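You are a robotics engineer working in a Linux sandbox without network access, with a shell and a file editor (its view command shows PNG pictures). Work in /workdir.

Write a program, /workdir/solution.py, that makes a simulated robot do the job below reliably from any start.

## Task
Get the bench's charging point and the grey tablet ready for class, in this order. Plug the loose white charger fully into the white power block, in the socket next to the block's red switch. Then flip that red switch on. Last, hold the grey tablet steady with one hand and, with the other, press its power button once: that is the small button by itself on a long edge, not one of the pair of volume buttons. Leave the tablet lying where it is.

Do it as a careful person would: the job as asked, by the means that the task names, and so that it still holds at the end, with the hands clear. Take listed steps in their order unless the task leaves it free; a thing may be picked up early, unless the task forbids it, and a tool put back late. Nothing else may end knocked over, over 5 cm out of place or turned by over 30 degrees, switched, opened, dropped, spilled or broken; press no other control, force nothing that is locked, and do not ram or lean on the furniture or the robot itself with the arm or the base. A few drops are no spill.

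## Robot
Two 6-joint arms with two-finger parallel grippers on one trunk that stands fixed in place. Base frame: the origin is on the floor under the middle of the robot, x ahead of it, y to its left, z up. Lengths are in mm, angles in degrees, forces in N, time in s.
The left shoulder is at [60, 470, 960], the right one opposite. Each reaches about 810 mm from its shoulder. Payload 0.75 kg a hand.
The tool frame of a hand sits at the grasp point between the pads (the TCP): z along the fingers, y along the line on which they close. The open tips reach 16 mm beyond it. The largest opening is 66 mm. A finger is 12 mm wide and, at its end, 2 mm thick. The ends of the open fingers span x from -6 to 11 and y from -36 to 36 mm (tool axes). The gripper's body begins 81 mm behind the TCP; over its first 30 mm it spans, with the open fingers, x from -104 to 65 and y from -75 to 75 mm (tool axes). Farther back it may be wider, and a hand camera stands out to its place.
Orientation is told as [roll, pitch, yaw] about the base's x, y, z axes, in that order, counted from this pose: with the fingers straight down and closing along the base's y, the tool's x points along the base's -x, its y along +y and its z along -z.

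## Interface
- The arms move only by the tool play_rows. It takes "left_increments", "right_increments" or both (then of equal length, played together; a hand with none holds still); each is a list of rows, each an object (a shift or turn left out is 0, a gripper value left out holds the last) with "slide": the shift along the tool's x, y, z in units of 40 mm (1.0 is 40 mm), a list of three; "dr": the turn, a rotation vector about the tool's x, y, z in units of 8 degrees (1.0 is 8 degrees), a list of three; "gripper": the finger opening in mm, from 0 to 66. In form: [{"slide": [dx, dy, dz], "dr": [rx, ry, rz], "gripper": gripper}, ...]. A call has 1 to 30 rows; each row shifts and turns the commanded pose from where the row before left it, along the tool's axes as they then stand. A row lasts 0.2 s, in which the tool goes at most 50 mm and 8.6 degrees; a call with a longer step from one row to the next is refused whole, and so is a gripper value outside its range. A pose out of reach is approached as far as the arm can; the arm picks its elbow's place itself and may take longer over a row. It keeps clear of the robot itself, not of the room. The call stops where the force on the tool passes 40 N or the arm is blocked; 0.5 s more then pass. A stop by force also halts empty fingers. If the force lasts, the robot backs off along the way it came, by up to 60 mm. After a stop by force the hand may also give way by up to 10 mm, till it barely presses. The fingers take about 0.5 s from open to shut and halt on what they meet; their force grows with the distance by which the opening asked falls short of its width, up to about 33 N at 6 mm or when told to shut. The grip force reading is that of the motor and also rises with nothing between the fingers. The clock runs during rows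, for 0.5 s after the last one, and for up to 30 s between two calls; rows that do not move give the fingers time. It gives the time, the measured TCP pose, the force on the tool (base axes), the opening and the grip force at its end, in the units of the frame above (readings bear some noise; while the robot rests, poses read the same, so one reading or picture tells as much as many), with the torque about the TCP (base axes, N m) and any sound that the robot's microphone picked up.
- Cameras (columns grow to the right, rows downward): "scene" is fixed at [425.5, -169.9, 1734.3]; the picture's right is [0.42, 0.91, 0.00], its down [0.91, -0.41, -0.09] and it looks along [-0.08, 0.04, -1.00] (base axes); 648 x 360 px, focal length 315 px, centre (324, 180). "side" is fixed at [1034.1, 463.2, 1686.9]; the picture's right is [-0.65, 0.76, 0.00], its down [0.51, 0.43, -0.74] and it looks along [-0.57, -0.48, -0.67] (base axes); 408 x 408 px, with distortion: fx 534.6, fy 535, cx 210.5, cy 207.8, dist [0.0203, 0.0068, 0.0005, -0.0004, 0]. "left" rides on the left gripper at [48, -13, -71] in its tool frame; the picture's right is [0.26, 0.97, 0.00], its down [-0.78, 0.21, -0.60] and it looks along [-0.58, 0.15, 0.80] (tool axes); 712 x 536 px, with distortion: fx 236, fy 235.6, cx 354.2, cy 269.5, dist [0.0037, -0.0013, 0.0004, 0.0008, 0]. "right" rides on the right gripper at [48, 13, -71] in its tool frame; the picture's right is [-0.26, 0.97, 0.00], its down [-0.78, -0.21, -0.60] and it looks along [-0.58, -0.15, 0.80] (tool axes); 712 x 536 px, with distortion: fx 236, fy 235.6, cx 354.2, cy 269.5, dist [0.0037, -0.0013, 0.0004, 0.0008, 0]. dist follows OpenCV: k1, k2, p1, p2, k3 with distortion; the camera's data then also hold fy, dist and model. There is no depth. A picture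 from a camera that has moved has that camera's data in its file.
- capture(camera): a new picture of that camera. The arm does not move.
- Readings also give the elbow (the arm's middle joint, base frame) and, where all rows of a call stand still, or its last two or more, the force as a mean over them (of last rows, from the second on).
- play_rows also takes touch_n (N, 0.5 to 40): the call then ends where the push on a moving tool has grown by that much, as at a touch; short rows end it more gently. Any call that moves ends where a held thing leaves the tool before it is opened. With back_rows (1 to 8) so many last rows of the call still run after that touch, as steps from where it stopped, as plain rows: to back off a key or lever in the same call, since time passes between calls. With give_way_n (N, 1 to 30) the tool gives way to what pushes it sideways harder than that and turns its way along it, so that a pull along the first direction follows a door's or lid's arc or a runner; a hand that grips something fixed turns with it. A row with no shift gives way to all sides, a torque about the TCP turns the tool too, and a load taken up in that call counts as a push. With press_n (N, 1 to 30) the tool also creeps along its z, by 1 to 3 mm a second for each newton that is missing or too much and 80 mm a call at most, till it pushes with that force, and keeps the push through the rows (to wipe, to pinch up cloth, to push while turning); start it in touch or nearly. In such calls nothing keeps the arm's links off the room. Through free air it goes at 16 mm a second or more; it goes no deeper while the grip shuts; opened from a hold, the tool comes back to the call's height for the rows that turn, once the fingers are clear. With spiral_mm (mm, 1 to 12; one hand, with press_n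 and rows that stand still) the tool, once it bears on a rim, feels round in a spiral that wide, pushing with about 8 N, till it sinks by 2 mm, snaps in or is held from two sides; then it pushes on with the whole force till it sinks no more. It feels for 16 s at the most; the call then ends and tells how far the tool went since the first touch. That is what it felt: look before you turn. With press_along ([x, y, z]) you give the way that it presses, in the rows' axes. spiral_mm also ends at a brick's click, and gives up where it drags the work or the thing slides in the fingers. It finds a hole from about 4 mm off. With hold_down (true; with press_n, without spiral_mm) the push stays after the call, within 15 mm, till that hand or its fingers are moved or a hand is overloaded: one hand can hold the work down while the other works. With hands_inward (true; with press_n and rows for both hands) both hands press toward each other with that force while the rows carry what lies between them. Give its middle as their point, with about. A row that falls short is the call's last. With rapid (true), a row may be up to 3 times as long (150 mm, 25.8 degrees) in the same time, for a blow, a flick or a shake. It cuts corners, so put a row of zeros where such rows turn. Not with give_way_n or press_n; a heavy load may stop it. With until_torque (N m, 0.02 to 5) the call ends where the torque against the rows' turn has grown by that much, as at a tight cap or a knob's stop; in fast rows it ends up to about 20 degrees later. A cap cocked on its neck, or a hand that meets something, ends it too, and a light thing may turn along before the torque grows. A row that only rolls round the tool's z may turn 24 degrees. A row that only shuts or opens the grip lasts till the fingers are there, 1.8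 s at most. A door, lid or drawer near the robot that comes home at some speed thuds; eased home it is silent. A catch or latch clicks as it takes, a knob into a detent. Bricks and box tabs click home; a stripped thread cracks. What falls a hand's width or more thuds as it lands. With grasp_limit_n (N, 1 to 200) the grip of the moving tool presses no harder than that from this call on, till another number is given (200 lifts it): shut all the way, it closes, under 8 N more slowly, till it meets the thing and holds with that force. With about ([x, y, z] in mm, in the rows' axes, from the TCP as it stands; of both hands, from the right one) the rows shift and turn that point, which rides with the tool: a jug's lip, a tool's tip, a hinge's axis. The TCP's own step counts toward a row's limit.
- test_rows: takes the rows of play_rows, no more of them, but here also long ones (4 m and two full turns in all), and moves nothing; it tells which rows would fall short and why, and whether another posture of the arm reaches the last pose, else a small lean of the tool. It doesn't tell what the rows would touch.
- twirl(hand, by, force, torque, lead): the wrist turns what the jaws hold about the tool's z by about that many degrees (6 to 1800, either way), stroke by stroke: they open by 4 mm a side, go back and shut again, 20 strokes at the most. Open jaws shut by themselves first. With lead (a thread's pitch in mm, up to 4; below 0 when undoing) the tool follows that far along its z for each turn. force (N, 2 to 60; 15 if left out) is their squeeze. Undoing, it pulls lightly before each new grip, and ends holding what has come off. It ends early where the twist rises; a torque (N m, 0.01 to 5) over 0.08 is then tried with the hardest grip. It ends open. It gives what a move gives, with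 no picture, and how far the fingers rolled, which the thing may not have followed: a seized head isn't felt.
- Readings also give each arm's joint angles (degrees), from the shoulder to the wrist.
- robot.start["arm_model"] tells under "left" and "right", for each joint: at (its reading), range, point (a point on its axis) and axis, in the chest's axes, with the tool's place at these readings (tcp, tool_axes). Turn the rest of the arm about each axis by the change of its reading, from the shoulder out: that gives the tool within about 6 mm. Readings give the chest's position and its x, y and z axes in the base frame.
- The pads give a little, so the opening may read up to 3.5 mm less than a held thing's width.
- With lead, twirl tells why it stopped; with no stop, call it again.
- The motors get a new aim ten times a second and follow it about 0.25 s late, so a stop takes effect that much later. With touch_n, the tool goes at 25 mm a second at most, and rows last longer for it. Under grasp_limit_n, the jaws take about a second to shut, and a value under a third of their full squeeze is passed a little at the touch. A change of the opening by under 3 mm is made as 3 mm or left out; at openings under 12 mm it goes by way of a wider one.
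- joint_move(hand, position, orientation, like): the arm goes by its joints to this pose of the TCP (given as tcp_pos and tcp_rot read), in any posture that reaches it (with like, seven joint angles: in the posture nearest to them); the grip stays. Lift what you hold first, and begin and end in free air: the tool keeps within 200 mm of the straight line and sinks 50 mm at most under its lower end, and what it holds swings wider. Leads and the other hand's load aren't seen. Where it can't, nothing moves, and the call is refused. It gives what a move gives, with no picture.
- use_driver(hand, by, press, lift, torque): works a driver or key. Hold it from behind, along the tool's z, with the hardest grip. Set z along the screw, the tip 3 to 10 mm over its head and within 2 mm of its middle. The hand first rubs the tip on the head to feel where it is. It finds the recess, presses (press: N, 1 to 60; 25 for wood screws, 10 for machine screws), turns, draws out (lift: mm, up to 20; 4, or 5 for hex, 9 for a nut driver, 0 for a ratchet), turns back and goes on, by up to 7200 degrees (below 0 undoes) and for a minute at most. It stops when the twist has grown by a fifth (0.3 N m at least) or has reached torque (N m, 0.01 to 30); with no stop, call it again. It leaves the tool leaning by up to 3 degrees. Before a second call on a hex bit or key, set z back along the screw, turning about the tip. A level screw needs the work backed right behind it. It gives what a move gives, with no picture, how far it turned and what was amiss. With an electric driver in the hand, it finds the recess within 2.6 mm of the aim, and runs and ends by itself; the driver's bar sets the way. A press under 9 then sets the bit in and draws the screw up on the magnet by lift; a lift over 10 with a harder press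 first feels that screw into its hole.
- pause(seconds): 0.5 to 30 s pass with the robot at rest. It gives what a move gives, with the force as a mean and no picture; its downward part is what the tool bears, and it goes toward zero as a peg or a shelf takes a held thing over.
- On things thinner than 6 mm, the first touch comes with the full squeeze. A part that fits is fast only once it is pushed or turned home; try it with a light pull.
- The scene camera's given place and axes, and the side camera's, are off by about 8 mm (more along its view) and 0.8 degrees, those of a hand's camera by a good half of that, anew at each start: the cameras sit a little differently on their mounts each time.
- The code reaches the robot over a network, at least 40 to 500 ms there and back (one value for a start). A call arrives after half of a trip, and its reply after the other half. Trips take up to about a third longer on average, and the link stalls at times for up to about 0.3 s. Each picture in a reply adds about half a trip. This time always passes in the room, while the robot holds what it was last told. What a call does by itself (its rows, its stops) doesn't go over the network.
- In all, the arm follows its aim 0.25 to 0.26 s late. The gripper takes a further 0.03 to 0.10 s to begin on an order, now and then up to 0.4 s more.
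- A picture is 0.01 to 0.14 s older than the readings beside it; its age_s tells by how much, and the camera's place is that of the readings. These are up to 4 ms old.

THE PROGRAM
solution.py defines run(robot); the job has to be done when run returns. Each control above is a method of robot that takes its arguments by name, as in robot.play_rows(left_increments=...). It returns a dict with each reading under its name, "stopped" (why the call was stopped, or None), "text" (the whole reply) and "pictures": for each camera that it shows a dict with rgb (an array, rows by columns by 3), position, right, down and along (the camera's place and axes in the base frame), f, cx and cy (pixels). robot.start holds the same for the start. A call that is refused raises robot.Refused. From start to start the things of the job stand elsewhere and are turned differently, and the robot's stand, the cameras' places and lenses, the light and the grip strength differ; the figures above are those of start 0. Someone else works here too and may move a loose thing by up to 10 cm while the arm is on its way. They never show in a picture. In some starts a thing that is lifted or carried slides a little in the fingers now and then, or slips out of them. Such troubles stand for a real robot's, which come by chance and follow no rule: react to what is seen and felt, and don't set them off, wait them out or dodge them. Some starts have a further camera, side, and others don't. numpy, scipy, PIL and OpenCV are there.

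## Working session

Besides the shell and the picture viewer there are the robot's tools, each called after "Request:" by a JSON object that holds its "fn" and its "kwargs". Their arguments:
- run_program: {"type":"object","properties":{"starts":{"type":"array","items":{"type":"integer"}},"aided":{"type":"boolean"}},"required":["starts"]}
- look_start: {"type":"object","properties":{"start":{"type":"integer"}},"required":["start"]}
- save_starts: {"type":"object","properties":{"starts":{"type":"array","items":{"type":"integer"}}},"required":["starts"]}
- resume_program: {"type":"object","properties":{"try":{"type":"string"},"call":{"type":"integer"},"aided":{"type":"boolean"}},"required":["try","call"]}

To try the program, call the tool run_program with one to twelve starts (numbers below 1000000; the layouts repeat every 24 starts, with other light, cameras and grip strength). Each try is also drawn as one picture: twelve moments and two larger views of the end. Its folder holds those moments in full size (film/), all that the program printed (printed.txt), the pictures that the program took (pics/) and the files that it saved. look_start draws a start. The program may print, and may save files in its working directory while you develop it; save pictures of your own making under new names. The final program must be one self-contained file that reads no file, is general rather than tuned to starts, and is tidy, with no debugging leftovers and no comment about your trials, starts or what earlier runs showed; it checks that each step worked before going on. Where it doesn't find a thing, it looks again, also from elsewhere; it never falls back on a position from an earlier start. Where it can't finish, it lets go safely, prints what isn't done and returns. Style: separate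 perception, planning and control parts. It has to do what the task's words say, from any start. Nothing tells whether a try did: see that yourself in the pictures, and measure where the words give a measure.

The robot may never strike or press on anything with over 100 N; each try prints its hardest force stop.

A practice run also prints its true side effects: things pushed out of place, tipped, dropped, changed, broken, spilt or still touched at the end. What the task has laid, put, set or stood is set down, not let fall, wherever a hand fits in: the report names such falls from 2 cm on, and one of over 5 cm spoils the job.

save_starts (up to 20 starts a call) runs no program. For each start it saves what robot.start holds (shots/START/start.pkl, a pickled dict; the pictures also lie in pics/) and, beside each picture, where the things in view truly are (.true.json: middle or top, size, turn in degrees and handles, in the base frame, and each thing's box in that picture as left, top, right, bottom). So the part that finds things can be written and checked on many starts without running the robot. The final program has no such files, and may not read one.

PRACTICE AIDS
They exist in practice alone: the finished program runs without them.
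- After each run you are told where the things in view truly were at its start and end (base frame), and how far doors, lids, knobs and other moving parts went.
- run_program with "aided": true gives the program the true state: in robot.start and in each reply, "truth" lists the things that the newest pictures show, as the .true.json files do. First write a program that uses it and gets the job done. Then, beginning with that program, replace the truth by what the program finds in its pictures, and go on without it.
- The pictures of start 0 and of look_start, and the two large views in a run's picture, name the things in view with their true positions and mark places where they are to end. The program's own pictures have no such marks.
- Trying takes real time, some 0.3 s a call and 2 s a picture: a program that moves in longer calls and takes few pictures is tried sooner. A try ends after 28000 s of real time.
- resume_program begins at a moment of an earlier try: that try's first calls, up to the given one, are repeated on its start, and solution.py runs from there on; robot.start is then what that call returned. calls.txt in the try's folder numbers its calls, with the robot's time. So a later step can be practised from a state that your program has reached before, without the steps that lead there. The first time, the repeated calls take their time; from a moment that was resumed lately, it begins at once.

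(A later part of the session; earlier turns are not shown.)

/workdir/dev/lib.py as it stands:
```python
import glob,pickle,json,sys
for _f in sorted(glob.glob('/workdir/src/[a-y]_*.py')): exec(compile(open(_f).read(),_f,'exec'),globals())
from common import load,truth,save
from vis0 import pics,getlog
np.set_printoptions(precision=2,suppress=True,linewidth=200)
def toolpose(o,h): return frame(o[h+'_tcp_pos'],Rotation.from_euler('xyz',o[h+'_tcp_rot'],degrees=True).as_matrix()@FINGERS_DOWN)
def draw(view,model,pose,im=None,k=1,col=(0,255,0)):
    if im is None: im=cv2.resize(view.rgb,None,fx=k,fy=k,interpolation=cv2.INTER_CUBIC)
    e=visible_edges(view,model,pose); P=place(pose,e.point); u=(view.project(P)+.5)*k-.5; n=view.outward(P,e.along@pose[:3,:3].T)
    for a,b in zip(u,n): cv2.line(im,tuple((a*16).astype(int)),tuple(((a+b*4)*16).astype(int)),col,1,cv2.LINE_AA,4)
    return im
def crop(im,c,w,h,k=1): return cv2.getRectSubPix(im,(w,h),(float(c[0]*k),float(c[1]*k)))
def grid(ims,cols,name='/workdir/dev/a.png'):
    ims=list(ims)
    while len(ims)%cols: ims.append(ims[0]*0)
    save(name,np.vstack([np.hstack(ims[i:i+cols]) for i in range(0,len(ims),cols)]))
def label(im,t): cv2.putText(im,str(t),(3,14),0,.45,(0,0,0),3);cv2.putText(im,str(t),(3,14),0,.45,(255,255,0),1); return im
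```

```bash
cd /workdir; cat src/a_geometry.py src/b_view.py src/c_models.py src/d_find.py
```

```text
"""Plug in the charger, switch the power block on, and press the grey tablet's power button.

The file has four parts: geometry, perception, planning and control; the job's steps come last.
Poses are 4x4 matrices in the base frame, lengths are in mm and angles in degrees.
"""
from collections import namedtuple
from itertools import chain, product, zip_longest

import cv2
import numpy as np
from scipy.ndimage import label as label_runs, median_filter
from scipy.spatial import ConvexHull
from scipy.spatial.transform import Rotation

# ======================================================================================
# Geometry
# ======================================================================================

X, Y, Z = np.eye(3)
FINGERS_DOWN = np.diag([-1.0, 1.0, -1.0])
inv = np.linalg.inv
norm = np.linalg.norm


def unit(v):
    v = np.asarray(v, float)
    return v / np.maximum(norm(v, axis=-1, keepdims=True), 1e-9)


def frame(position=(0, 0, 0), rotation=np.eye(3)):
    pose = np.eye(4)
    pose[:3, :3], pose[:3, 3] = rotation, position
    return pose


def turn(axis, degrees):
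    return Rotation.from_rotvec(np.asarray(axis) * degrees, degrees=True).as_matrix()


def place(pose, points):
    return np.asarray(points, float) @ pose[:3, :3].T + pose[:3, 3]


def shifted(pose, shift):
    return frame(pose[:3, 3] + shift, pose[:3, :3])


def nudged(pose, step):
    """The pose moved by a step (shift, rotation vector) along and about its own axes."""
    return pose @ frame(step[:3], turn(step[3:], 1.0))


def step_between(start, end):
    """The step that `nudged` needs to get from one pose to the other."""
    change = inv(start) @ end
    return np.r_[change[:3, 3], Rotation.from_matrix(change[:3, :3]).as_rotvec(degrees=True)]


def gap(a, b):
    """Distance and angle between two poses."""
    step = step_between(a, b)
    return norm(step[:3]), norm(step[3:])


def heading(direction):
    return np.degrees(np.arctan2(direction[1], direction[0]))


def levelled(pose):
    return frame(pose[:3, 3], turn(Z, heading(pose[:3, 0])))


# ======================================================================================
# Perception: pictures, and fitting a model's edges to them
# ======================================================================================

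# An edge point has a place, a direction (the inside lies to its left), a look and a weight.
Edges = namedtuple("Edges", "point along look weight")
Fit = namedtuple("Fit", "pose support seen spread")

# Looks: how (lightness, warmth, redness) inside differ from outside, scaled to a clear edge.
DARKER, LIGHTER, REDDER, COOLER, ANY, LINE = range(6)
CONTRAST = np.array([[-5, 0, 0], [5, 0, 0], [0, 0, 6], [0, -8, 0], [8, 14, 0], [-25, 0, 0]], np.float32)


def joined(parts):
    return Edges(*(np.concatenate(column) for column in zip(*parts)))


def segment(start, end, look, count, weight=1.0):
    start, end = np.asarray(start, float), np.asarray(end, float)
    share = (np.arange(count)[:, None] + 0.5) / count
    return Edges(start + share * (end - start), np.tile(unit(end - start), (count, 1)),
                 np.full(count, look), np.full(count, weight))


def circle(centre, radius, look, count, weight=1.0):
    angle = np.arange(count) * 2 * np.pi / count
    outward = np.c_[np.cos(angle), np.sin(angle), np.zeros(count)]
    return Edges(centre + radius * outward, np.cross(Z, outward), np.full(count, look), np.full(count, weight))


def only(edges, kept):
    return Edges(*(column[kept] for column in edges))


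def corners(half):
    return np.array(list(product((-1, 1), repeat=3))) * half


def outline(centres, radius, eye, look, count, weight=1.0):
    """The outline of the convex body that equal balls span, as seen from a point."""
    ahead = unit(centres.mean(0) - eye)
    right = unit(np.cross(ahead, np.eye(3)[np.abs(ahead).argmin()]))
    down = np.cross(ahead, right)
    rays = unit(centres - eye)[:, None]
    sine = np.minimum(radius / norm(centres - eye, axis=1), 0.99)[:, None, None]
    angle = np.arange(32)[:, None] * np.pi / 16
    sideways = unit(np.cross(rays, np.cos(angle) * right + np.sin(angle) * down))
    rim = (centres[:, None] + radius * (np.sqrt(1 - sine ** 2) * sideways - sine * rays) - eye).reshape(-1, 3)
    ring = ConvexHull(rim @ np.c_[right, -down] / np.maximum(rim @ ahead, 1.0)[:, None]).vertices
    rim = rim[np.r_[ring, ring[0]]]
    way = np.r_[0, np.cumsum(norm(np.diff(unit(rim), axis=0), axis=1))]
    stations = (np.arange(count) + 0.5) / count * way[-1]
    spread = np.c_[rim, np.ones(len(rim))] / norm(rim, axis=1)[:, None]
    blend = np.column_stack([np.interp(stations, way, column) for column in spread.T])
    along = unit(np.diff(rim, axis=0))[np.searchsorted(way, stations) - 1]
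    return Edges(eye + blend[:, :3] / blend[:, 3:], along, np.full(count, look), np.full(count, weight))


def solid(points):
    """The faces of the convex body with these corners."""
    return np.unique(ConvexHull(points).equations.round(6), axis=0)


def hidden(points, eye, faces):
    """Which points lie in or behind a convex body."""
    slope = (points - eye) @ faces[:, :3].T
    crossing = -(faces[:, :3] @ eye + faces[:, 3]) / np.where(slope == 0, 1e-9, slope)
    return np.where(slope < 0, crossing, 0).max(-1) < np.minimum(np.where(slope >= 0, crossing, 1).min(-1), 1)


class View:
    """A picture with its camera's pose and the convex bodies that block its sight."""

    def __init__(self, picture, pose=None, blockers=()):
        axes = np.column_stack([picture["right"], picture["down"], picture["along"]])
        self.pose = frame(picture["position"], Rotation.from_matrix(axes).as_matrix()) if pose is None else pose
        self.focal = np.array([picture["f"], picture.get("fy", picture["f"])])
        self.centre = np.array([picture["cx"], picture["cy"]]) - 0.5
        self.distortion = picture.get("dist", np.zeros(5))
        self.blockers = list(blockers)
        self.rgb = np.asarray(picture["rgb"])
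        red, green, blue = np.log(self.rgb.astype(np.float32) + 12).transpose(2, 0, 1)
        self.channels = np.dstack([(red + green + blue) / 3, red - blue, red - green])
        self.blurred = {}

    @property
    def eye(self):
        return self.pose[:3, 3]

    def project(self, points):
        local = (points - self.eye) @ self.pose[:3, :3]
        depth = np.maximum(local[..., 2], 1e-3)
        x, y = local[..., 0] / depth, local[..., 1] / depth
        k1, k2, p1, p2, k3 = self.distortion
        r = np.minimum(x * x + y * y, 4.0)
        gain = 1 + r * (k1 + r * (k2 + r * k3))
        bent = np.stack([x * gain + 2 * p1 * x * y + p2 * (r + 2 * x * x),
                         y * gain + 2 * p2 * x * y + p1 * (r + 2 * y * y)], -1)
        return np.clip(bent * self.focal + self.centre, -1e4, 1e4)

    def sees(self, points, border=3):
        """Which points are inside the picture with no blocker before them."""
        pixels = self.project(points)
        seen = ((pixels >= border) & (pixels < np.array(self.rgb.shape[1::-1]) - border)).all(-1)
        for faces in self.blockers:
            seen &= ~hidden(points, self.eye, faces)
        return seen

    def sample(self, pixels, blur=0.7):
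        if blur not in self.blurred:
            self.blurred[blur] = cv2.GaussianBlur(self.channels, (0, 0), blur)
        grid = pixels.reshape(-1, *pixels.shape[-2:]).astype(np.float32)
        values = cv2.remap(self.blurred[blur], grid, None, cv2.INTER_LINEAR, borderMode=cv2.BORDER_REPLICATE)
        return values.reshape(*pixels.shape[:-1], 3)

    def outward(self, points, along):
        direction = unit(self.project(points + 0.1 * along) - self.project(points))
        return np.stack([-direction[..., 1], direction[..., 0]], -1)

    def edge_strength(self, pixels, outward, look, scale):
        """How clearly each pixel (rows of edge points) shows its edge: 1 and more is clear."""
        blur, gain, line = 0.7 * scale, CONTRAST[look], look == LINE
        offset = outward * np.where(line, 2.0 * scale, 1.2 * scale)[:, None]
        inside, outside = self.sample(pixels - offset, blur), self.sample(pixels + offset, blur)
        step = (inside - outside) * gain
        strength = step.sum(-1)
        if (look == ANY).any():
            shading = (self.sample(pixels - 3 * offset, blur) - self.sample(pixels + 3 * offset, blur)) * gain
            size = np.sqrt((step * step).sum(-1)) + 1e-6
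            sharp = np.clip(1.5 * size - 0.5 * (shading * step).sum(-1) / size, 0, size)
            strength = np.where(look == ANY, sharp, strength)
        if line.any():
            dip = ((self.sample(pixels, blur) - (inside + outside) / 2) * gain).sum(-1)
            strength = np.where(line, scale * (dip - 0.3 * np.abs(step[..., 0])), strength)
        return strength


def visible_edges(view, model, pose):
    edges = model(place(inv(pose), view.eye))
    return only(edges, view.sees(place(pose, edges.point)))


def edge_slopes(view, edges, prior, step):
    """The edges' pixels and normals at a step from the prior, and how they move with that step."""
    pose = nudged(prior, step)
    points = place(pose, edges.point)
    pixels, outward = view.project(points), view.outward(points, edges.along @ pose[:3, :3].T)
    moved = view.project(np.array([place(nudged(prior, step + 0.01 * axis), edges.point) for axis in np.eye(6)]))
    return pixels, outward, ((moved - pixels) * outward).sum(-1).T / 0.01


def rate_steps(view, edges, outward, prior, steps, sigma, scale):
    """How well each step from the prior explains the picture, less a price for straying."""
    turns = Rotation.from_rotvec(steps[:, 3:], degrees=True).as_matrix()
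    points = place(prior, edges.point @ turns.transpose(0, 2, 1) + steps[:, None, :3])
    strength = np.tanh(view.edge_strength(view.project(points), outward, edges.look, scale))
    return strength @ edges.weight / edges.weight.sum() - 0.004 * ((steps / sigma) ** 2).sum(1)


def search_steps(view, model, prior, sigma, scales):
    """Coarse-to-fine random search; gives a few distinct steps from the prior that explain many edges."""
    random = np.random.default_rng(0)
    steps = np.vstack([np.zeros(6), random.normal(size=(2499, 6)) * sigma * [1, 1, 1, 0.7, 0.7, 0.7]])
    leaders = steps[:1]
    for scale in scales:
        edges = visible_edges(view, model, nudged(prior, leaders[0]))
        if len(edges.point) < 8:
            break
        _, outward, slopes = edge_slopes(view, edges, prior, leaders[0])
        steps = steps[np.argsort(-rate_steps(view, edges, outward, prior, steps, sigma, scale))]
        metric = slopes.T @ slopes / len(slopes) / scale ** 2
        leaders = []
        while len(leaders) < 16 and len(steps):
            leaders.append(steps[0])
            steps = steps[np.einsum("ni,ij,nj->n", steps - steps[0], metric, steps - steps[0]) > 0.4]
        leaders = np.array(leaders)
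        shape = np.linalg.cholesky(inv(3 * metric + np.diag((0.6 * sigma) ** -2.0)))
        noise = random.normal(size=(60, len(leaders), 6)) @ shape.T * random.uniform(0.3, 1.5, (60, 1, 1))
        steps = np.vstack([leaders, (leaders + noise).reshape(-1, 6)])
    return leaders[:4]


def refine_step(view, model, prior, sigma, step):
    """Pull the model onto the nearest edges; gives the fit and its rating."""
    for reach in (4, 3, 2, 2, 1.5):
        edges = visible_edges(view, model, nudged(prior, step))
        if len(edges.point) < 8:
            return Fit(prior, 0.0, 0, sigma), -1.0
        pixels, outward, slopes = edge_slopes(view, edges, prior, step)
        offsets = np.arange(-reach - 1, reach + 1.01, 0.2)
        strength = view.edge_strength(pixels + offsets[:, None, None] * outward, outward, edges.look, 1.0)
        peak = (strength[1:-1] >= strength[:-2]) & (strength[1:-1] >= strength[2:])
        merit = np.where(peak, np.tanh(strength[1:-1] / 2), 0) * np.exp(-(offsets[1:-1, None] / reach) ** 2)
        pick = merit.argmax(0) + 1
        miss = offsets[pick]
        clear = np.clip(strength[pick, np.arange(len(pick))] * 2 - 0.3, 0, 1) * (merit.max(0) > 0)
        change = np.zeros(6)
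        for tolerance in (reach, reach / 2, reach / 3, reach / 3):
            weight = edges.weight * clear / (1 + ((miss - slopes @ change) / tolerance) ** 2) ** 2
            knowledge = slopes.T @ (slopes * weight[:, None]) + np.diag(sigma ** -2.0)
            change = np.linalg.solve(knowledge, slopes.T @ (weight * miss) - step / sigma ** 2)
        step = step + change
    support = float(clear * (np.abs(miss - slopes @ change) < 1.2) @ edges.weight / edges.weight.sum())
    fit = Fit(nudged(prior, step), support, len(miss), np.sqrt(np.diag(inv(knowledge))))
    return fit, support - 0.004 * ((step / sigma) ** 2).sum()


def fit_model(view, model, prior, sigma, scales=(5, 4, 3, 2, 1.5, 1.5)):
    """The pose near the prior (sigma: its doubt, in its own axes) at which the model fits the view.

    The model gives its edges for an eye point in its own frame.
    """
    sigma = np.asarray(sigma, float)
    starts = [np.zeros(6), *search_steps(view, model, prior, sigma, scales)]
    return max((refine_step(view, model, prior, sigma, step) for step in starts), key=lambda pair: pair[1])[0]


# ======================================================================================
# Perception: the shapes of the things
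# ======================================================================================

# Power block: the origin is on the face of the socket next to the switch, x leads away from the switch.
BLOCK_HEIGHT = 51.0
SOCKET_PITCH, PLATE_HALF, RING_RADIUS, HOLE_RADIUS, PIN_OFFSET = 90.0, 41.0, 25.0, 2.6, 9.5
ROCKER_PIVOT, ROCKER_HALF, ROCKER_TILT = np.array([-80.0, 5.0, -9.0]), np.array([15.0, 10.0, 7.0]), 12.0

# Charger: the origin is the middle of its body, the pins point along -z and the lead along -x.
CHARGER_HALF, CHARGER_ROUNDING, PIN_LENGTH, PIN_RADIUS = np.array([22.0, 15.0, 22.0]), 4.0, 19.0, 2.0
PIN_TIPS, LEAD_ROOT = np.array([0.0, 0.0, -CHARGER_HALF[2] - PIN_LENGTH]), np.array([-22.0, 0.0, 5.0])
SEATED_HEIGHT = 23.5

# Tablet: the origin is the middle of its screen, x runs along its long edges. It rests on a hump in
# the middle of its back, and so it rocks under a push elsewhere.
TABLET_HALF, TABLET_ROUNDING, TABLET_HEIGHT, RIM_DEPTH = np.array([106.5, 69.0]), 8.5, 10.0, 7.2
SCREEN_HALF, BUTTON_HALF, BUTTON_DEPTH = np.array([97.0, 61.0]), np.array([7.0, 1.0, 1.2]), 3.0


def rectangle(centre, half, look, spacing, inset=0.0, weight=1.0):
    """The four level edges round a centre, each shortened at both ends by the inset."""
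    ring = centre + np.array([[-1, -1, 0], [1, -1, 0], [1, 1, 0], [-1, 1, 0]]) * np.r_[half, 0]
    parts = []
    for start, end in zip(ring, np.roll(ring, -1, 0)):
        trim = inset * unit(end - start)
        parts.append(segment(start + trim, end - trim, look, int(norm(end - start) / spacing), weight))
    return parts


def rocker_model(tilt):
    centres = place(frame(ROCKER_PIVOT, turn(Y, tilt)), corners(ROCKER_HALF - 1))

    def model(eye):
        edges = outline(centres, 1.0, eye, REDDER, 30)
        return only(edges, edges.point[:, 2] > ROCKER_PIVOT[2])
    return model


def block_model(tilt=-ROCKER_TILT):
    parts, rocker = [], rocker_model(tilt)
    for centre in (np.zeros(3), SOCKET_PITCH * X):
        parts.append(circle(centre, RING_RADIUS, LINE, 40))
        parts += [circle(centre + side * PIN_OFFSET * Y, HOLE_RADIUS, DARKER, 10, 2.0) for side in (-1, 1)]
    return lambda eye: joined(parts + [rocker(eye)])


def charger_model(eye):
    parts = [outline(corners(CHARGER_HALF - CHARGER_ROUNDING), CHARGER_ROUNDING, eye, ANY, 120)]
    body = solid(corners(CHARGER_HALF - 0.5))
    for side in (-1, 1):
        centres = np.array([PIN_TIPS + PIN_RADIUS * Z, -CHARGER_HALF * Z]) + side * PIN_OFFSET * X
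        pin = outline(centres, PIN_RADIUS, eye, ANY, 36, 1.5)
        parts.append(only(pin, ~hidden(pin.point, eye, body)))
    return joined(parts)


def tablet_model(eye):
    arc = circle(np.zeros(3), TABLET_ROUNDING - 1.5, ANY, 12).point
    core = corners(np.r_[TABLET_HALF - TABLET_ROUNDING, RIM_DEPTH / 2 - 1.5]) - RIM_DEPTH / 2 * Z
    rim = (core[:, None] + arc)[(core[:, None, :2] * arc[:, :2]).min(-1) > -1e-6]
    return joined(rectangle(np.zeros(3), SCREEN_HALF, DARKER, 6.0, 3.0) + [outline(rim, 1.5, eye, COOLER, 90, 0.7)])


def button_model(along):
    centres = np.array([along, -TABLET_HALF[1] - 0.6, -BUTTON_DEPTH]) + corners(BUTTON_HALF - 0.3)
    return lambda eye: outline(centres, 0.3, eye, LIGHTER, 30, 2.0)


def together(*models):
    return lambda eye: joined([model(eye) for model in models])


# Finger: its outline from the tip back, in the tool's axes and for an opening of zero.
FINGER_TIP = np.array([[8.4, 0.3, 16.8], [-1.8, 0.15, 16.8]])
FINGER_SLOPES = np.array([[0.21, 0.415, -1.0], [-0.333, 0.084, -1.0]])


def finger_model(opening):
    parts = []
    for side in (1, -1):
        tip = FINGER_TIP + opening / 2 * Y
        ends = np.array([tip[0] + 40 * FINGER_SLOPES[0], tip[0], tip[1], tip[1] + 40 * FINGER_SLOPES[1]])
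        ends = (ends * [1, side, 1])[::side]
        parts += [segment(a, b, DARKER, count) for a, b, count in zip(ends, ends[1:], (16, 5, 16))]
    edges = joined(parts)
    return lambda eye: edges


def finger_solids(tool, opening):
    """Bodies slightly larger than the two fingers."""
    points = [(x, y, 18.0) for x in (-3.5, 10.0) for y in (-0.5, 2.0)]
    points += [(x, y, -50.0) for x in (-26.0, 25.0) for y in (4.0, 32.0)]
    return [solid(place(tool, (np.array(points) + opening / 2 * Y) * [1, side, 1])) for side in (1, -1)]


def charger_solid(charger):
    return solid(place(charger, corners(CHARGER_HALF + 1.5)))


# ======================================================================================
# Perception: spotting the things in a wide view
# ======================================================================================

BENCH = 705.0
BENCH_AREA = np.array([[140.0, -560.0], [860.0, 760.0]])
MAP_CELL = 2.5


class Map:
    """A view drawn onto a level plane: lightness, warmth and redness against those of the bench's wood."""

    def __init__(self, view, height):
        self.height = height
        x, y = (np.arange(low, high, MAP_CELL) for low, high in BENCH_AREA.T)
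        points = np.dstack([*np.meshgrid(x, y), np.full((len(y), len(x)), height)])
        self.known = view.sees(points) & (unit(view.eye - points)[..., 2] > 0.45)
        colours = view.sample(view.project(points), 0.5)
        seen = colours[self.known] if self.known.any() else colours[0]
        low, high = np.percentile(seen[:, 1], [60, 90])
        self.light, self.warm, self.red = (colours - np.median(seen[(seen[:, 1] >= low) & (seen[:, 1] <= high)], 0)
                                           ).transpose(2, 0, 1)

    def turned(self, layer, yaw):
        """Running sums of the layer and of its known cells on a grid turned by the yaw, and the map onto it."""
        size = int(np.hypot(*layer.shape))
        warp = cv2.getRotationMatrix2D((layer.shape[1] / 2, layer.shape[0] / 2), yaw, 1.0)
        warp[:, 2] += size / 2 - np.array(layer.shape[::-1]) / 2
        known = self.known.astype(np.float32)
        sums = cv2.integral(cv2.warpAffine(np.dstack([layer * known, known]), warp, (size, size)), sdepth=cv2.CV_32F)
        return sums, warp

    def spots(self, layer, inside, beside, yaws, floor, mask=None):
        """Level poses, best first, at which all inside boxes exceed all boxes beside them in a layer."""
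        found = []
        rows, columns = np.nonzero(self.known if mask is None else mask & self.known)
        cells = np.c_[columns, rows, np.ones(len(rows))]
        for yaw in yaws if len(cells) else ():
            sums, warp = self.turned(layer, yaw)
            at = (cells @ warp.T).round().astype(int)

            def means(boxes):
                for box in boxes:
                    first, last = (np.clip(at + np.round(np.array(corner) / MAP_CELL).astype(int), 0, len(sums) - 1)
                                   for corner in (box[:2], box[2:]))
                    total = (sums[last[:, 1], last[:, 0]] + sums[first[:, 1], first[:, 0]]
                             - sums[last[:, 1], first[:, 0]] - sums[first[:, 1], last[:, 0]])
                    yield total[:, 0] / np.maximum(total[:, 1], 1), total[:, 1] / np.maximum((last - first).prod(1), 1)

            within = [np.where(share > 0.4, mean, 0) for mean, share in means(inside)]
            around = [np.where(share > 0.3, mean, 0.3) for mean, share in means(beside)]
            score = (np.min(within, 0) + np.mean(within, 0) - np.max(around, 0) - np.mean(around, 0)) / 2
            found += [(score[i], yaw, *(BENCH_AREA[0] + MAP_CELL * cells[i, :2])) for i in np.argsort(-score)[:60]]
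        poses = []
        for score, yaw, x, y in sorted(found, reverse=True):
            if score > floor and all(norm(pose[:2, 3] - [x, y]) > 60 for pose in poses):
                poses.append(frame([x, y, self.height], turn(Z, yaw)))
        return poses[:5]

    @property
    def bare(self):
        """How surely each cell shows no wood, from 0 to 1."""
        return np.clip(-self.warm / 0.3, 0, 1)

    @property
    def white(self):
        return self.bare * np.clip(0.7 + self.light / 0.3, 0, 1)


def margins(half_x, half_y, inner, outer):
    """The four boxes along the sides of a rectangle, between two distances from them."""
    return [(half_x + inner, -half_y, half_x + outer, half_y), (-half_x - outer, -half_y, -half_x - inner, half_y),
            (-half_x, half_y + inner, half_x, half_y + outer), (-half_x, -half_y - outer, half_x, -half_y - inner)]


def spot_block(view):
    """Poses of a long white block with a small red switch at one end."""
    top = Map(view, BENCH + BLOCK_HEIGHT)
    _, _, stats, centres = cv2.connectedComponentsWithStats((top.red > 0.4).astype(np.uint8))
    switch = np.zeros_like(top.known)
    for area, (column, row) in zip(stats[:, cv2.CC_STAT_AREA] * MAP_CELL ** 2, centres):
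        if 200 < area < 1500:
            switch[round(row), round(column)] = True
    inside = [(-20, -35, 20, -18), (-20, 16, 20, 28), (45, -45, 190, -5), (45, -5, 190, 35)]
    beside = [(-20, -78, 190, -58), (-20, 48, 190, 68), (-100, -35, -60, 25)]
    found = top.spots(top.white, inside, beside, range(0, 360, 3), 0.15, switch)
    return [pose @ frame(-ROCKER_PIVOT * [1, 1, 0]) for pose in found]


def spot_tablet(view):
    """Poses of a tablet that is neither of the wood's colour nor blue."""
    top = Map(view, BENCH + TABLET_HEIGHT)
    grey = top.bare * np.clip(1 + (top.warm + 0.65) / 0.1, -1, 1)
    every_other = np.zeros_like(top.known)
    every_other[::2, ::2] = grey[::2, ::2] > 0.3
    return top.spots(grey, margins(*TABLET_HALF - 4, -14, 0), margins(*TABLET_HALF, 5, 18), range(0, 180, 5), 0.2,
                     every_other)


def spot_charger(view):
    """Poses of a white lump of the charger's size."""
    top = Map(view, BENCH + 55)
    core = cv2.blur(top.white, (7, 7)) > 0.35
    inside = [(-18, -11, 0, 0), (0, -11, 18, 0), (-18, 0, 0, 11), (0, 0, 18, 11)]
    return top.spots(top.white, inside, margins(22, 15, 8, 18), range(0, 180, 15), 0.2, core)


# ======================================================================================
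# Perception: measuring the things from near by
# ======================================================================================

def measure_block(view, rough):
    fit = fit_model(view, block_model(), rough, [10, 10, 8, 4, 4, 4])
    return fit if fit.support > 0.65 and fit.seen > 90 else None


def measure_tablet(view, rough):
    fit = fit_model(view, tablet_model, rough, [10, 10, 6, 3, 3, 4])
    return fit if fit.support > 0.6 and fit.seen > 110 else None


def measure_charger(view, rough):
    fits = [fit_model(view, charger_model, frame(np.r_[rough[:2, 3], BENCH - PIN_TIPS[2]], turn(Z, yaw)),
                      [8, 8, 4, 1.5, 1.5, 15]) for yaw in range(0, 180, 45)]
    best = max(fits, key=lambda fit: fit.support)
    if best.support < 0.7 or best.seen < 90:
        return None
    ways = [best.pose, best.pose @ frame(rotation=turn(Z, 180))]
    return best._replace(pose=max(ways, key=lambda pose: lead_evidence(view, pose)))


def lead_evidence(view, charger):
    """How much paler than its sides the place is where the lead would leave the charger."""
    line = LEAD_ROOT - np.arange(4.0, 20.0)[:, None] * X
    line = line[~hidden(line, place(inv(charger), view.eye), solid(corners(CHARGER_HALF)))]
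    if len(line) < 3:
        return 0.1
    middle, left, right = (view.sample(view.project(place(charger, line + side * Y))) @ [1, -1, 0]
                           for side in (0, 8, -8))
    return float(np.mean(middle - np.maximum(left, right)) + np.mean(middle - (left + right) / 2))


def find_power_button(view, tablet):
    """Where along the tablet's -y edge a pale button sits by itself, or None."""
    along = np.arange(-95.0, 95.0)
    points = place(tablet, [[(x, -TABLET_HALF[1] - 0.3, z) for x in along] for z in np.arange(-6.0, -0.9, 0.5)])
    seen = view.sees(points).all(0)
    light = view.sample(view.project(points), 0.5)[..., 0]
    pale = cv2.blur(light - median_filter(light, (1, 61), mode="mirror"), (3, 3)).max(0) * seen
    marks, count = label_runs(pale > max(0.08, 0.45 * np.percentile(pale, 95)))
    runs = [along[marks == mark + 1] for mark in range(count)]
    buttons = np.array([run.mean() for run in runs if 7 <= len(run) <= 22])
    alone = [x for x in buttons if (np.abs(buttons - x) < 40).sum() == 1 and seen[np.abs(along - x) < 32].all()]
    return alone[0] if len(alone) == 1 and len(buttons) >= 3 else None


def screen_is_lit(view, tablet):
    x, y = np.meshgrid(*(np.linspace(-0.9, 0.9, 24) * half for half in SCREEN_HALF))
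    points = place(tablet, np.dstack([x, y, 0 * x]))
    coloured = np.abs(view.sample(view.project(points))[..., 1]) > 0.5
    return coloured[view.sees(points)].sum() > max(0.3 * view.sees(points).sum(), 10)
```

```bash
cd /workdir; cat dev/rec.py dev/e5.py dev/e10.py dev/brief.sh dev/show.py dev/zoom.py; ls runs | tail -8
```

```text
import pickle as _pk, time as _tm
np.set_printoptions(precision=2,suppress=True,linewidth=200)
LOG=[]; _NOTES=[]
def note(*a):
    _NOTES.append(' '.join(str(x) for x in a)); open('notes.txt','a').write(_NOTES[-1]+'\n')
class Rec:
    def __init__(s,r): s._r=r; s.truth={}; s.n=0; s.start=r.start; s.Refused=r.Refused; LOG.append(('start',r.start))
    def __getattr__(s,n):
        def f(**k):
            o=getattr(s._r,n)(**k); o['args']=k; LOG.append((n,o)); s.n=len(LOG)-1
            if o.get('truth'): s.truth={**getattr(s,'truth',{}),**{t['name']:t for t in o['truth'][::-1]}}
            return o
        return f
def dump():
    for n,o in LOG:
        for p in o.get('pictures',{}).values():
            if not isinstance(p['rgb'],bytes): p['rgb']=cv2.imencode('.webp',np.ascontiguousarray(p['rgb'][...,::-1]),[cv2.IMWRITE_WEBP_QUALITY,101])[1].tobytes()
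    _pk.dump(LOG,open('log.pkl','wb'))
def tag(name,**k): LOG.append(('tag',dict(name=name,**k)))
def say(arm,t=''):
    o=arm.reply; extra=[l for l in o['text'].split('\n') if not l.startswith(('left','right','chest','clock'))]
    note(len([1 for n,_ in LOG if n not in('tag','start')]),t,'t',o['clock'],arm.pose[:3,3],'q',arm.joints.round(1),'F',arm.force,'w',arm.opening,o[arm.hand+'_gripper_force'],extra or '')

_follow=Arm.follow
def _f(self,path,**k):
    q0,s0=self.joints.copy(),self.slack.copy(); r=_follow(self,path,**k); tag('follow',hand=self.hand,q0=q0,s0=s0,goal=path[-1],q=self.joints.copy(),slack=self.slack.copy(),n=len(path),k=k); return r
Arm.follow=_f

_run=run
def run(robot):
    robot=Rec(robot)
    try: _run(robot)
    finally: dump()
_look=Arm.look
def _l(self,*a,**k):
    v=_look(self,*a,**k); tag('look',hand=self.hand,pose=v.pose,tool=self.pose,opening=self.opening); return v
Arm.look=_l
_fit=fit_model
def fit_model(view,model,prior,sigma,*a,**k):
    f=_fit(view,model,prior,sigma,*a,**k); tag('fit',model=model.__qualname__.split('.')[0],prior=prior,sigma=sigma,fit=tuple(f),view=view.pose); return f

_run=run
def run(robot):
    robot=Rec(robot)
    try:
        job=Job(robot); job.plug_in(); job.right.rise(BENCH+160)
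    except Trouble as t: note('TROUBLE',t)
    finally: dump()
_look=Arm.look
def _l(self,*a,**k):
    v=_look(self,*a,**k); tag('look',hand=self.hand,pose=v.pose,tool=self.pose,opening=self.opening); return v
Arm.look=_l
_fit=fit_model
def fit_model(view,model,prior,sigma,*a,**k):
    f=_fit(view,model,prior,sigma,*a,**k); tag('fit',model=model.__qualname__.split('.')[0],prior=prior,sigma=sigma,fit=tuple(f),view=view.pose); return f
#!/bin/bash
# brief.sh run-prefix pattern
for d in /workdir/runs/$1*; do echo "== $(basename $d)"; grep -E "$2" $d/notes.txt | sed -E "s/'name': 'charger', //; s/'size': \[[^]]*\], //; s/np.float64//g; s/ q \[[^]]*\]//; s/  +/ /g; s/'stops so far[^']*',? ?//; s/; the commanded pose is now the measured one//; s/\(the readings are from after the stop\)//; s/stopped in row [0-9]+ \([a-z]+ hand\): //" | cut -c1-${3:-190}; done
"""show.py run idx... : overlay of the fits made on each hand picture"""
import sys; sys.path.insert(0,'/workdir/dev')
from lib import *
def looks(run):
    L=getlog(run); out=[]; last=None
    for n,o in L:
        if n=='capture': last=o
        elif n=='tag' and o['name']=='look':
            p=dict(last['pictures'][o['hand']]); 
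            if isinstance(p['rgb'],bytes): p['rgb']=cv2.imdecode(np.frombuffer(p['rgb'],np.uint8),1)[...,::-1].copy()
            v=View(p,o['pose'],finger_solids(o['tool'],o['opening'])); out.append(dict(view=v,tool=o['tool'],opening=o['opening'],fits=[],reply=last,hand=o['hand']))
        elif n=='tag' and o['name']=='fit' and out: out[-1]['fits'].append(o)
    return out
MODELS=dict(charger_model=charger_model,block_model=block_model(),tablet_model=tablet_model,rocker_model=rocker_model(-12))
if __name__=='__main__':
    LK=looks(sys.argv[1])
    if len(sys.argv)==2:
        for i,l in enumerate(LK): print(i,l['hand'],l['opening'],[(f['model'][:4],round(f['fit'][1],2)) for f in l['fits']])
        sys.exit()
    ims=[]
    for i in map(int,sys.argv[2:]):
        l=LK[i]; im=l['view'].rgb.copy(); 
        best={}
        for f in l['fits']:
            if f['model'] in MODELS and (f['model'] not in best or f['fit'][1]>best[f['model']]['fit'][1]): best[f['model']]=f
        for f in best.values(): draw(l['view'],MODELS[f['model']],f['fit'][0],im)
        ims.append(label(im,f"{i} {[(m[:4],round(f['fit'][1],2)) for m,f in best.items()]}"))
    grid(ims,2 if len(ims)>1 else 1)
"""zoom.py [-f] run:i,j,k ... crops round the socket"""
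from show import *
ims=[]; args=sys.argv[1:]; F='-f' in args; args=[a for a in args if a!='-f']
for a in args:
    run,idx=a.split(':'); LK=looks(run)
    for i in map(int,idx.split(',')):
        l=LK[i]; best={}
        for f in l['fits']:
            if f['model'] in MODELS and (f['model'] not in best or f['fit'][1]>best[f['model']]['fit'][1]): best[f['model']]=f
        b=best.get('charger_model') or list(best.values())[0]
        c=l['view'].project(place(b['fit'][0],[0,0,-12.])); k=2.2
        im=cv2.resize(l['view'].rgb,None,fx=k,fy=k,interpolation=cv2.INTER_CUBIC)
        if F:
            for f in best.values(): draw(l['view'],MODELS[f['model']],f['fit'][0],im,k=k)
        ims.append(label(crop(im,c,440,440,k),f"{run} {i} {[(m[:4],round(f['fit'][1],2)) for m,f in best.items()]}"))
grid(ims,3)
027_start12
027_start19
028_start19
029_start1
029_start12
029_start13
029_start14
029_start19
```

```bash
cd /workdir; python3 dev/show.py 029_start1; dev/brief.sh 029_start1/ '.' 230 | head -70; ls runs/029_start1
```

```text
0 right 66.0 [('bloc', 0.95)]
1 right 66.0 [('char', 0.96), ('char', 0.96), ('char', 0.66), ('char', 0.67)]
2 right 66.0 [('char', 0.94)]
3 right 66.0 [('char', 0.86)]
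4 right 66.0 [('char', 0.79)]
5 right 29.0 [('char', 0.69), ('char', 0.7)]
6 right 29.0 [('char', 0.78), ('char', 0.78)]
7 right 29.0 [('char', 0.59), ('char', 0.74), ('bloc', 0.96)]
8 right 29.0 [('char', 0.82), ('char', 0.79), ('bloc', 0.97)]
9 right 29.0 [('char', 0.76), ('char', 0.76), ('bloc', 0.94)]
10 right 29.0 [('char', 0.82), ('char', 0.83), ('bloc', 0.96)]
11 right 29.0 [('char', 0.81), ('char', 0.82), ('bloc', 0.96)]
12 right 29.0 [('char', 0.82), ('char', 0.83), ('bloc', 0.95)]
13 right 29.0 [('char', 0.78), ('char', 0.78), ('bloc', 0.96)]
14 right 29.0 [('char', 0.82), ('char', 0.82), ('bloc', 0.96)]
15 right 29.0 [('char', 0.79), ('char', 0.79), ('bloc', 0.96)]
16 right 29.0 [('char', 0.81), ('char', 0.82), ('bloc', 0.96)]
17 right 29.0 [('char', 0.8), ('char', 0.81), ('bloc', 0.96)]
18 right 29.0 [('char', 0.8), ('char', 0.81), ('bloc', 0.95)]
19 right 29.0 [('char', 0.82), ('char', 0.81), ('bloc', 0.96)]
20 right 29.0 [('char', 0.82), ('char', 0.83), ('bloc', 0.95)]
21 right 29.2 [('char', 0.74), ('char', 0.77), ('bloc', 0.93)]
22 right 66.0 [('char', 0.82), ('bloc', 0.95)]
23 right 66.0 [('char', 0.82), ('bloc', 0.96)]
24 right 65.8 [('char', 0.81), ('bloc', 0.96)]
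== calls.txt
== film
== film.png
== log.pkl
== notes.txt
== pics
== printed.txt
== solution.py
calls.txt
film
film.png
log.pkl
notes.txt
pics
printed.txt
solution.pygrep: /workdir/runs/029_start1/calls.txt/notes.txt: Not a directory
grep: /workdir/runs/029_start1/film/notes.txt: No such file or directory
grep: /workdir/runs/029_start1/film.png/notes.txt: Not a directory
grep: /workdir/runs/029_start1/log.pkl/notes.txt: Not a directory
grep: /workdir/runs/029_start1/notes.txt/notes.txt: Not a directory
grep: /workdir/runs/029_start1/pics/notes.txt: No such file or directory
grep: /workdir/runs/029_start1/printed.txt/notes.txt: Not a directory
grep: /workdir/runs/029_start1/solution.py/notes.txt: Not a directory
```

```bash
cd /workdir; sed -E "s/'name': 'charger', //; s/'size': \[[^]]*\], //; s/np.float64//g; s/  +/ /g" runs/029_start1/notes.txt | cut -c1-230 | tail -42; python3 dev/zoom.py 029_start1:7,20,21,22,23,24
```

```text
 hold 0.81 0.82 [-0.02 0.02 0.04 0.01 -0.05 0.05]
 socket 0.96 98 [0.83 1.87 4.18] [ 0.07 -0.09 -0.11] 0.0 [60.27 40.43]
61 down t 96.0 [ 630.96 -281.01 803.78] q [ 12.9 60.7 40.7 16.9 75.3 -82. ] F [-0.7 -0.4 7.5] w 29.0 28.0 
 hold 0.8 0.81 [ 0.1 -0.01 -0.03 -0.02 0.15 0.01]
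 socket 0.96 96 [ 2.11 2.21 -1.9 ] [-0.38 -0. 0.2 ] 0.0 [60.75 40.7 ]
{'centre': [630.0, -284.0, 788.0], 'yaw': 91.0, 'tilt': 1, 'foot_top_z': [756.0, 819.0]}
 miss [1.91 1.01 0. ] [0.4 1.5 0. ]
 hold 0.8 0.81 [ 0.04 -0. 0.06 0.01 -0.01 -0.02]
 socket 0.95 95 [0.65 0.79 0.42] [0.06 0.52 0.14] 0.0 [60.71 40.3 ]
 hold 0.82 0.81 [-0.18 0.02 -0.05 0.1 -0.18 0.02]
 socket 0.96 98 [-1.49 1.31 4.58] [ 0.28 -0.39 -0.32] 0.0 [59.51 41.89]
69 down t 106.7 [ 627.97 -282.32 800.88] q [ 12.9 60. 42.8 16.8 74.1 -82.4] F [-16.6 -3.6 2.6] w 29.0 27.6 
 hold 0.82 0.83 [-0.11 -0.05 -0.04 -0.19 0.1 -0.01]
 socket 0.95 94 [-0.85 0.53 -5.26] [-0.27 0.31 0.23] 0.0 [59.97 42.78]
{'centre': [627.0, -286.0, 784.0], 'yaw': 91.0, 'tilt': 0, 'foot_top_z': [753.0, 816.0]}
 miss [-1.11 -1.01 -2.76] [-0.94 0.79 0. ]
71 press t 124.7 [ 625.11 -282.2 790.21] q [ 12.5 56.7 51.9 19.4 65.5 -86.8] F [-22.8 -4.6 -3.4] w 29.2 27.7 ['the right tool went since the first touch: [-2.0, 0.0, -2.4]', 'stops so far: 1, the hardest at 40 N', 'stopped in row 
 hold 0.74 0.77 [ 0.79 0.11 0.45 0.11 0.28 -0.56]
 socket 0.93 94 [ -0.6 2.8 -15.35] [-3.48 -1.47 0.22] 0.0 [56.71 51.9 ]
{'centre': [625.0, -285.0, 774.0], 'yaw': 90.0, 'tilt': 4, 'foot_top_z': [742.0, 807.0]}
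73 push [0. 0. 0.] moved [ 0.13 -0.68 -2.67] t 129.9 [ 625.25 -282.88 787.54] q [ 12.1 54.4 57.6 21.8 59.4 -89.9] F [10.7 3.4 25. ] w 29.4 27.9 ['stops so far: 1, the hardest at 40 N']
 proud 0.82 0.95 [ 0.73 0.77 2.74 -0.85 0.31 -0.84] {'centre': [627.0, -285.0, 775.0], 'yaw': 90.0, 'tilt': 1, 'foot_top_z': [743.0, 807.0]}
83 ontop t 150.5 [ 630.47 -284.78 824.7 ] q [18. 42.5 74.3 -0.4 38. 0.3] F [-6.7 -1.6 7.5] w 0.0 20.3 ['stops so far: 1, the hardest at 40 N']
84 push [0. 0. 0.] moved [ 2.21 0.7 -1.05] t 154.4 [ 632.68 -284.08 823.65] q [17.9 41.1 79. 0.2 30. -0.2] F [ 8.4 3.8 27.8] w 0.0 20.2 ['stops so far: 1, the hardest at 40 N']
85 push [-4. -0.07 0.06] moved [-2.6 -0.35 -1.28] t 158.3 [ 630.09 -284.43 822.37] q [18. 40.1 82.1 -0. 25.7 -0. ] F [20.7 8. 29.5] w 0.0 20.5 ['stops so far: 1, the hardest at 40 N']
86 push [ 8. 0.14 -0.11] moved [ 1.3 -0.2 0.1] t 162.2 [ 631.39 -284.63 822.47] q [17.9 40.3 81.7 0.1 25.9 -0.2] F [-10.7 -2.1 35.3] w 0.0 20.2 ['stops so far: 1, the hardest at 40 N']
87 push [-3.89 -6.07 0.06] moved [-0.19 -0.21 -0.09] t 166.1 [ 631.2 -284.84 822.37] q [17.8 40.2 82. 1.1 25.5 -1.3] F [10.6 7. 33.8] w 0.0 20.1 ['stops so far: 1, the hardest at 40 N']
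88 push [-0.21 12. -0. ] moved [-0.11 0.21 0.09] t 170.0 [ 631.09 -284.63 822.47] q [18. 40.2 82. -0.4 25.5 0.4] F [-6.9 -4.2 34.3] w 0.0 19.9 ['stops so far: 1, the hardest at 40 N']
 proud 0.82 0.96 [ 1.92 -0.31 2.65 0.52 0.45 -0.66] {'centre': [628.0, -284.0, 774.0], 'yaw': 90.0, 'tilt': 3, 'foot_top_z': [741.0, 807.0]}
101 ontop t 195.6 [ 629.08 -283.68 824.6 ] q [18.1 42.4 74.6 -0. 38. 0.4] F [2.9 1.7 7.5] w 0.0 22.3 ['stops so far: 1, the hardest at 40 N']
102 push [0. 0. 0.] moved [ 1.41 -0.89 -1.56] t 199.5 [ 630.48 -284.57 823.05] q [17.9 40.9 79.3 0.2 30.2 0. ] F [11. 2.8 27.9] w 0.0 22.0 ['stops so far: 1, the hardest at 40 N']
103 push [-4. -0.07 0.06] moved [-2.4 -1.64 -0.28] t 203.4 [ 628.09 -286.21 822.76] q [17.9 39.9 82. -0. 26.9 0.1] F [18. 4.2 30.6] w 0.0 21.8 ['stops so far: 1, the hardest at 40 N']
104 push [ 8. 0.15 -0.12] moved [ 1.5 -0.5 0. ] t 207.3 [ 629.59 -286.71 822.76] q [17.7 40.1 81.6 0.4 27.1 -0.3] F [-13.3 -3.4 35.4] w 0.0 21.7 ['stops so far: 1, the hardest at 40 N']
105 push [-3.89 -6.07 0.06] moved [-0.2 -0.11 -0.09] t 211.2 [ 629.4 -286.83 822.67] q [17.7 40. 82. 0.9 26.5 -0.9] F [10.5 5.4 32.9] w 0.0 22.3 ['stops so far: 1, the hardest at 40 N']
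106 push [-0.22 12. -0. ] moved [-0.41 1.51 -0.01] t 215.1 [ 628.99 -285.31 822.66] q [18. 40. 81.9 -0.4 26.5 0.7] F [-5.1 -3.6 33.9] w 0.0 21.5 ['stops so far: 1, the hardest at 40 N']
 proud 0.81 0.96 [ 1.95 0.65 3.32 -0.75 0.81 -0.87] {'centre': [627.0, -284.0, 775.0], 'yaw': 90.0, 'tilt': 3, 'foot_top_z': [742.0, 808.0]}
122 ontop t 243.8 [ 630.97 -283.38 825.7 ] q [18.1 42.5 74.1 -0.4 38.1 0.1] F [4.1 1.9 5.2] w 0.0 22.5 ['stops so far: 1, the hardest at 40 N']
123 push [0. 0. 0.] moved [ 2.71 -2.21 -3.25] t 247.7 [ 633.68 -285.59 822.45] q [17.9 41. 79.7 -0.5 28.6 0.1] F [16. 4.4 27.8] w 0.0 22.0 ['stops so far: 1, the hardest at 40 N']
124 push [-4. -0.07 0.06] moved [-2.6 -0.54 0.42] t 251.6 [ 631.09 -286.13 822.87] q [17.9 39.9 82.5 -0.4 25. 0.2] F [22.4 7.2 30.3] w 0.0 22.2 ['stops so far: 1, the hardest at 40 N']
125 push [ 8. 0.15 -0.11] moved [ 1.5 -0.41 -0.4 ] t 255.5 [ 632.59 -286.54 822.47] q [17.7 40.2 82.1 -0. 24.9 -0.3] F [-10.4 -2.6 35.6] w 0.0 21.9 ['stops so far: 1, the hardest at 40 N']
126 push [-3.89 -6.07 0.05] moved [ 1.71 -0.71 1.41] t 257.4 [ 634.3 -287.25 823.88] q [17.5 40.1 82.1 0.7 24.5 -1. ] F [-5. -1.2 0.7] w 0.0 0.5 ['stops so far: 2, the hardest at 40 N', 'stopped in row 6 (right hand): the force on
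TROUBLE the charger did not go fully in
```

View /workdir/dev/a.png

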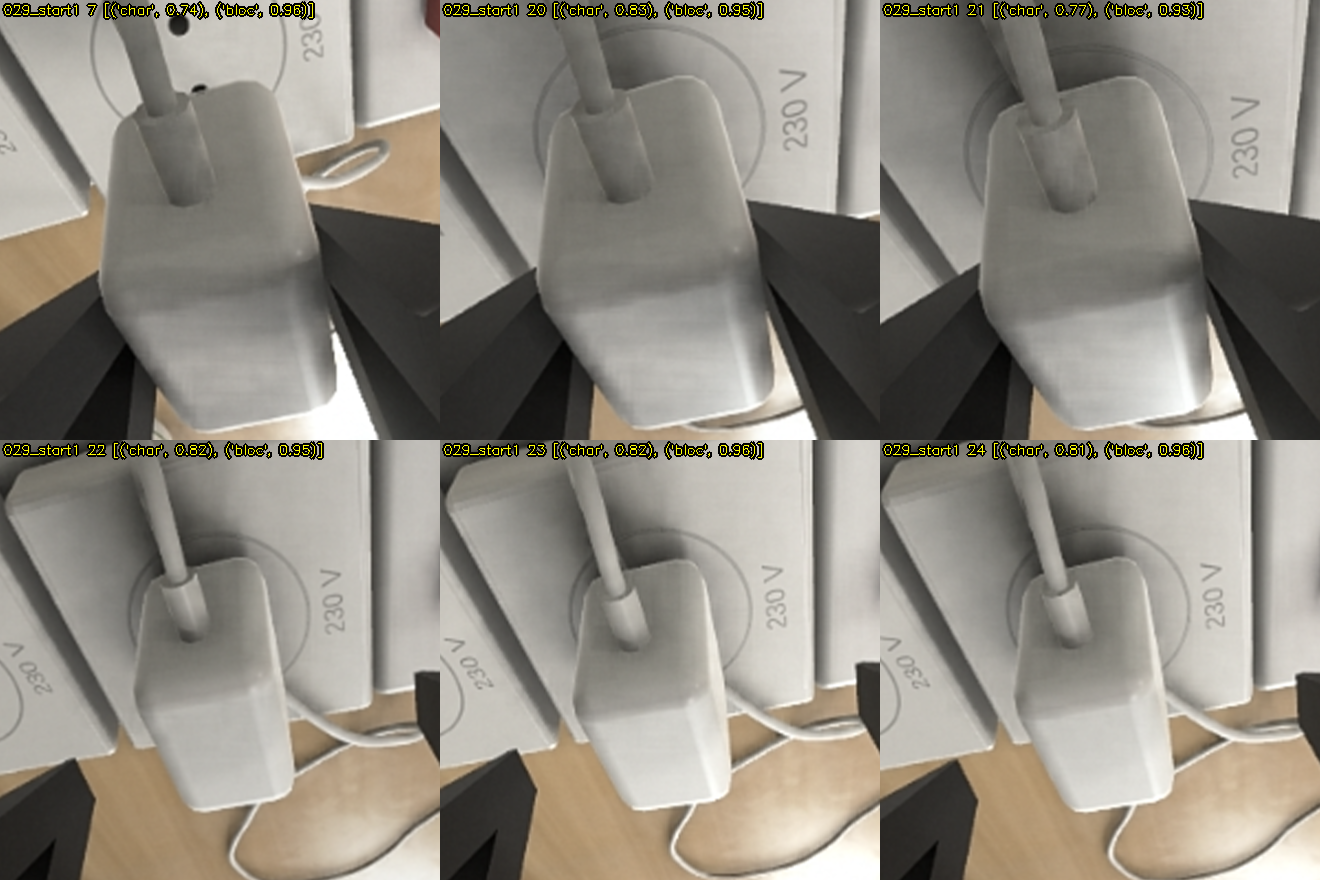

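```bash
cd /workdir; python3 dev/show.py 029_start1 1 6 7 8 22 24; ls runs/029_start1/film; head -30 runs/029_start1/notes.txt | cut -c1-200
```

```text
00_0s.png
01_12s.png
02_30s.png
03_48s.png
04_70s.png
05_87s.png
06_99s.png
07_132s.png
08_158s.png
09_193s.png
10_229s.png
11_266s.png
grasp (np.float64(-0.0), np.float64(24.99999999999999)) [298.07 -56.49 745.2 ] -149.6026696360004 0.9603833839297294 [ 0.   -0.02 -0.04  0.1  -0.14 -0.04]
  approach 0.94 124 [ 1.06 -0.46  2.35  0.24  0.66 -0.  ] [ -0.37   1.4  -67.27  -0.57  -1.61  -0.28]
  approach 0.86 126 [ 0.63  0.18 -1.49  0.02  0.14  0.14] [  0.77  -1.92 -27.26   0.08   0.22  -0.1 ]
  approach 0.79 128 [-0.45 -0.43  0.79 -0.32 -0.17  0.38] [-0.16 -0.13  2.6  -0.13 -0.07  0.5 ]
24 shut t 45.0 [295.72 -56.29 750.85] q [  55.9   57.9   59.3   10.4   86.3 -157.6] F [ -7.  -10.6   4. ] w 29.0 27.8 
  hold 0.69 0.7 [-0.08 -0.15 -0.   -0.37  0.39 -0.79]
  hold 0.78 0.78 [-0.18 -0.02 -0.97  0.48 -2.49  0.03]
30 over t 57.2 [ 625.33 -288.07  837.55] q [ 10.3  56.   44.9  23.3  76.7 -84.4] F [-26.4  -5.8   0.6] w 29.0 27.6 
  hold 0.59 0.74 [-0.31 -0.07 -3.41  0.02 -5.39  0.  ]
  socket 0.96 108 [-2.53 -0.67 31.04] [ 0.05 -5.57 -1.12] 0.0 [56.03 44.86]
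  hold 0.82 0.79 [ 0.19  0.09 -0.04  0.25  0.34  0.  ]
  socket 0.97 105 [ 0.82  0.71 14.07] [ 0.28  0.24 -0.23] 0.0 [60.29 38.51]
  hold 0.76 0.76 [ 0.51  0.1   0.61  0.07 -0.54  0.02]
  socket 0.94 94 [-1.08  0.1   4.43] [ 0.23 -0.44 -0.01] 0.0 [60.26 40.52]
  hold 0.82 0.83 [-0.09  0.04  0.03  0.17 -0.21 -0.  ]
  socket 0.96 95 [ 0.5  -0.83  4.16] [ 0.05 -0.13 -0.5 ] 0.0 [60.27 40.5 ]
39 down t 69.6 [ 629.27 -284.21  803.78] q [ 12.5  61.1  40.1  17.3  76.6 -81.8] F [-3.8 -3.1 10.8] w 29.0 27.9 
  hold 0.81 0.82 [-0.06  0.03  0.01  0.09  0.06  0.03]
  socket 0.96 94 [-0.4  -0.97 -1.86] [ 0.54 -0.   -0.3 ] 0.0 [61.08 40.09]
{'name': 'charger', 'centre': [628.0, -287.0, 788.0], 'size': [44.0, 30.0, 63.0], 'yaw': 90.0, 'tilt': 1, 'foot_top_z': [756.0, 819.0]}
  miss [-0.57 -2.15  0.  ] [0. 0. 0.]
  hold 0.82 0.83 [ 0.12  0.    0.01  0.15 -0.23  0.02]
  socket 0.95 93 [-1.21 -0.44 -1.43] [ 0.82  0.05 -0.06] 0.0 [61.03 40.02]
  hold 0.78 0.78 [-0.16  0.02 -0.03  0.04  0.01  0.04]
  socket 0.96 100 [0.99 0.31 7.8 ] [-0.07  0.17  0.13] 0.0 [60.08 40.18]
  hold 0.82 0.82 [ 0.04  0.01  0.03  0.05 -0.15  0.03]
  socket 0.96 96 [-1.13  1.9   2.14] [ 0.48 -0.21 -0.27] 0.0 [60.2  40.73]
  hold 0.79 0.79 [-0.04 -0.01 -0.05  0.01  0.05 -0.01]
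  socket 0.96 100 [0.6  1.26 7.55] [-0.21 -0.02 -0.11] 0.0 [59.61 41.05]
  hold 0.81 0.82 [-0.02  0.02  0.04  0.01 -0.05  0.05]
```

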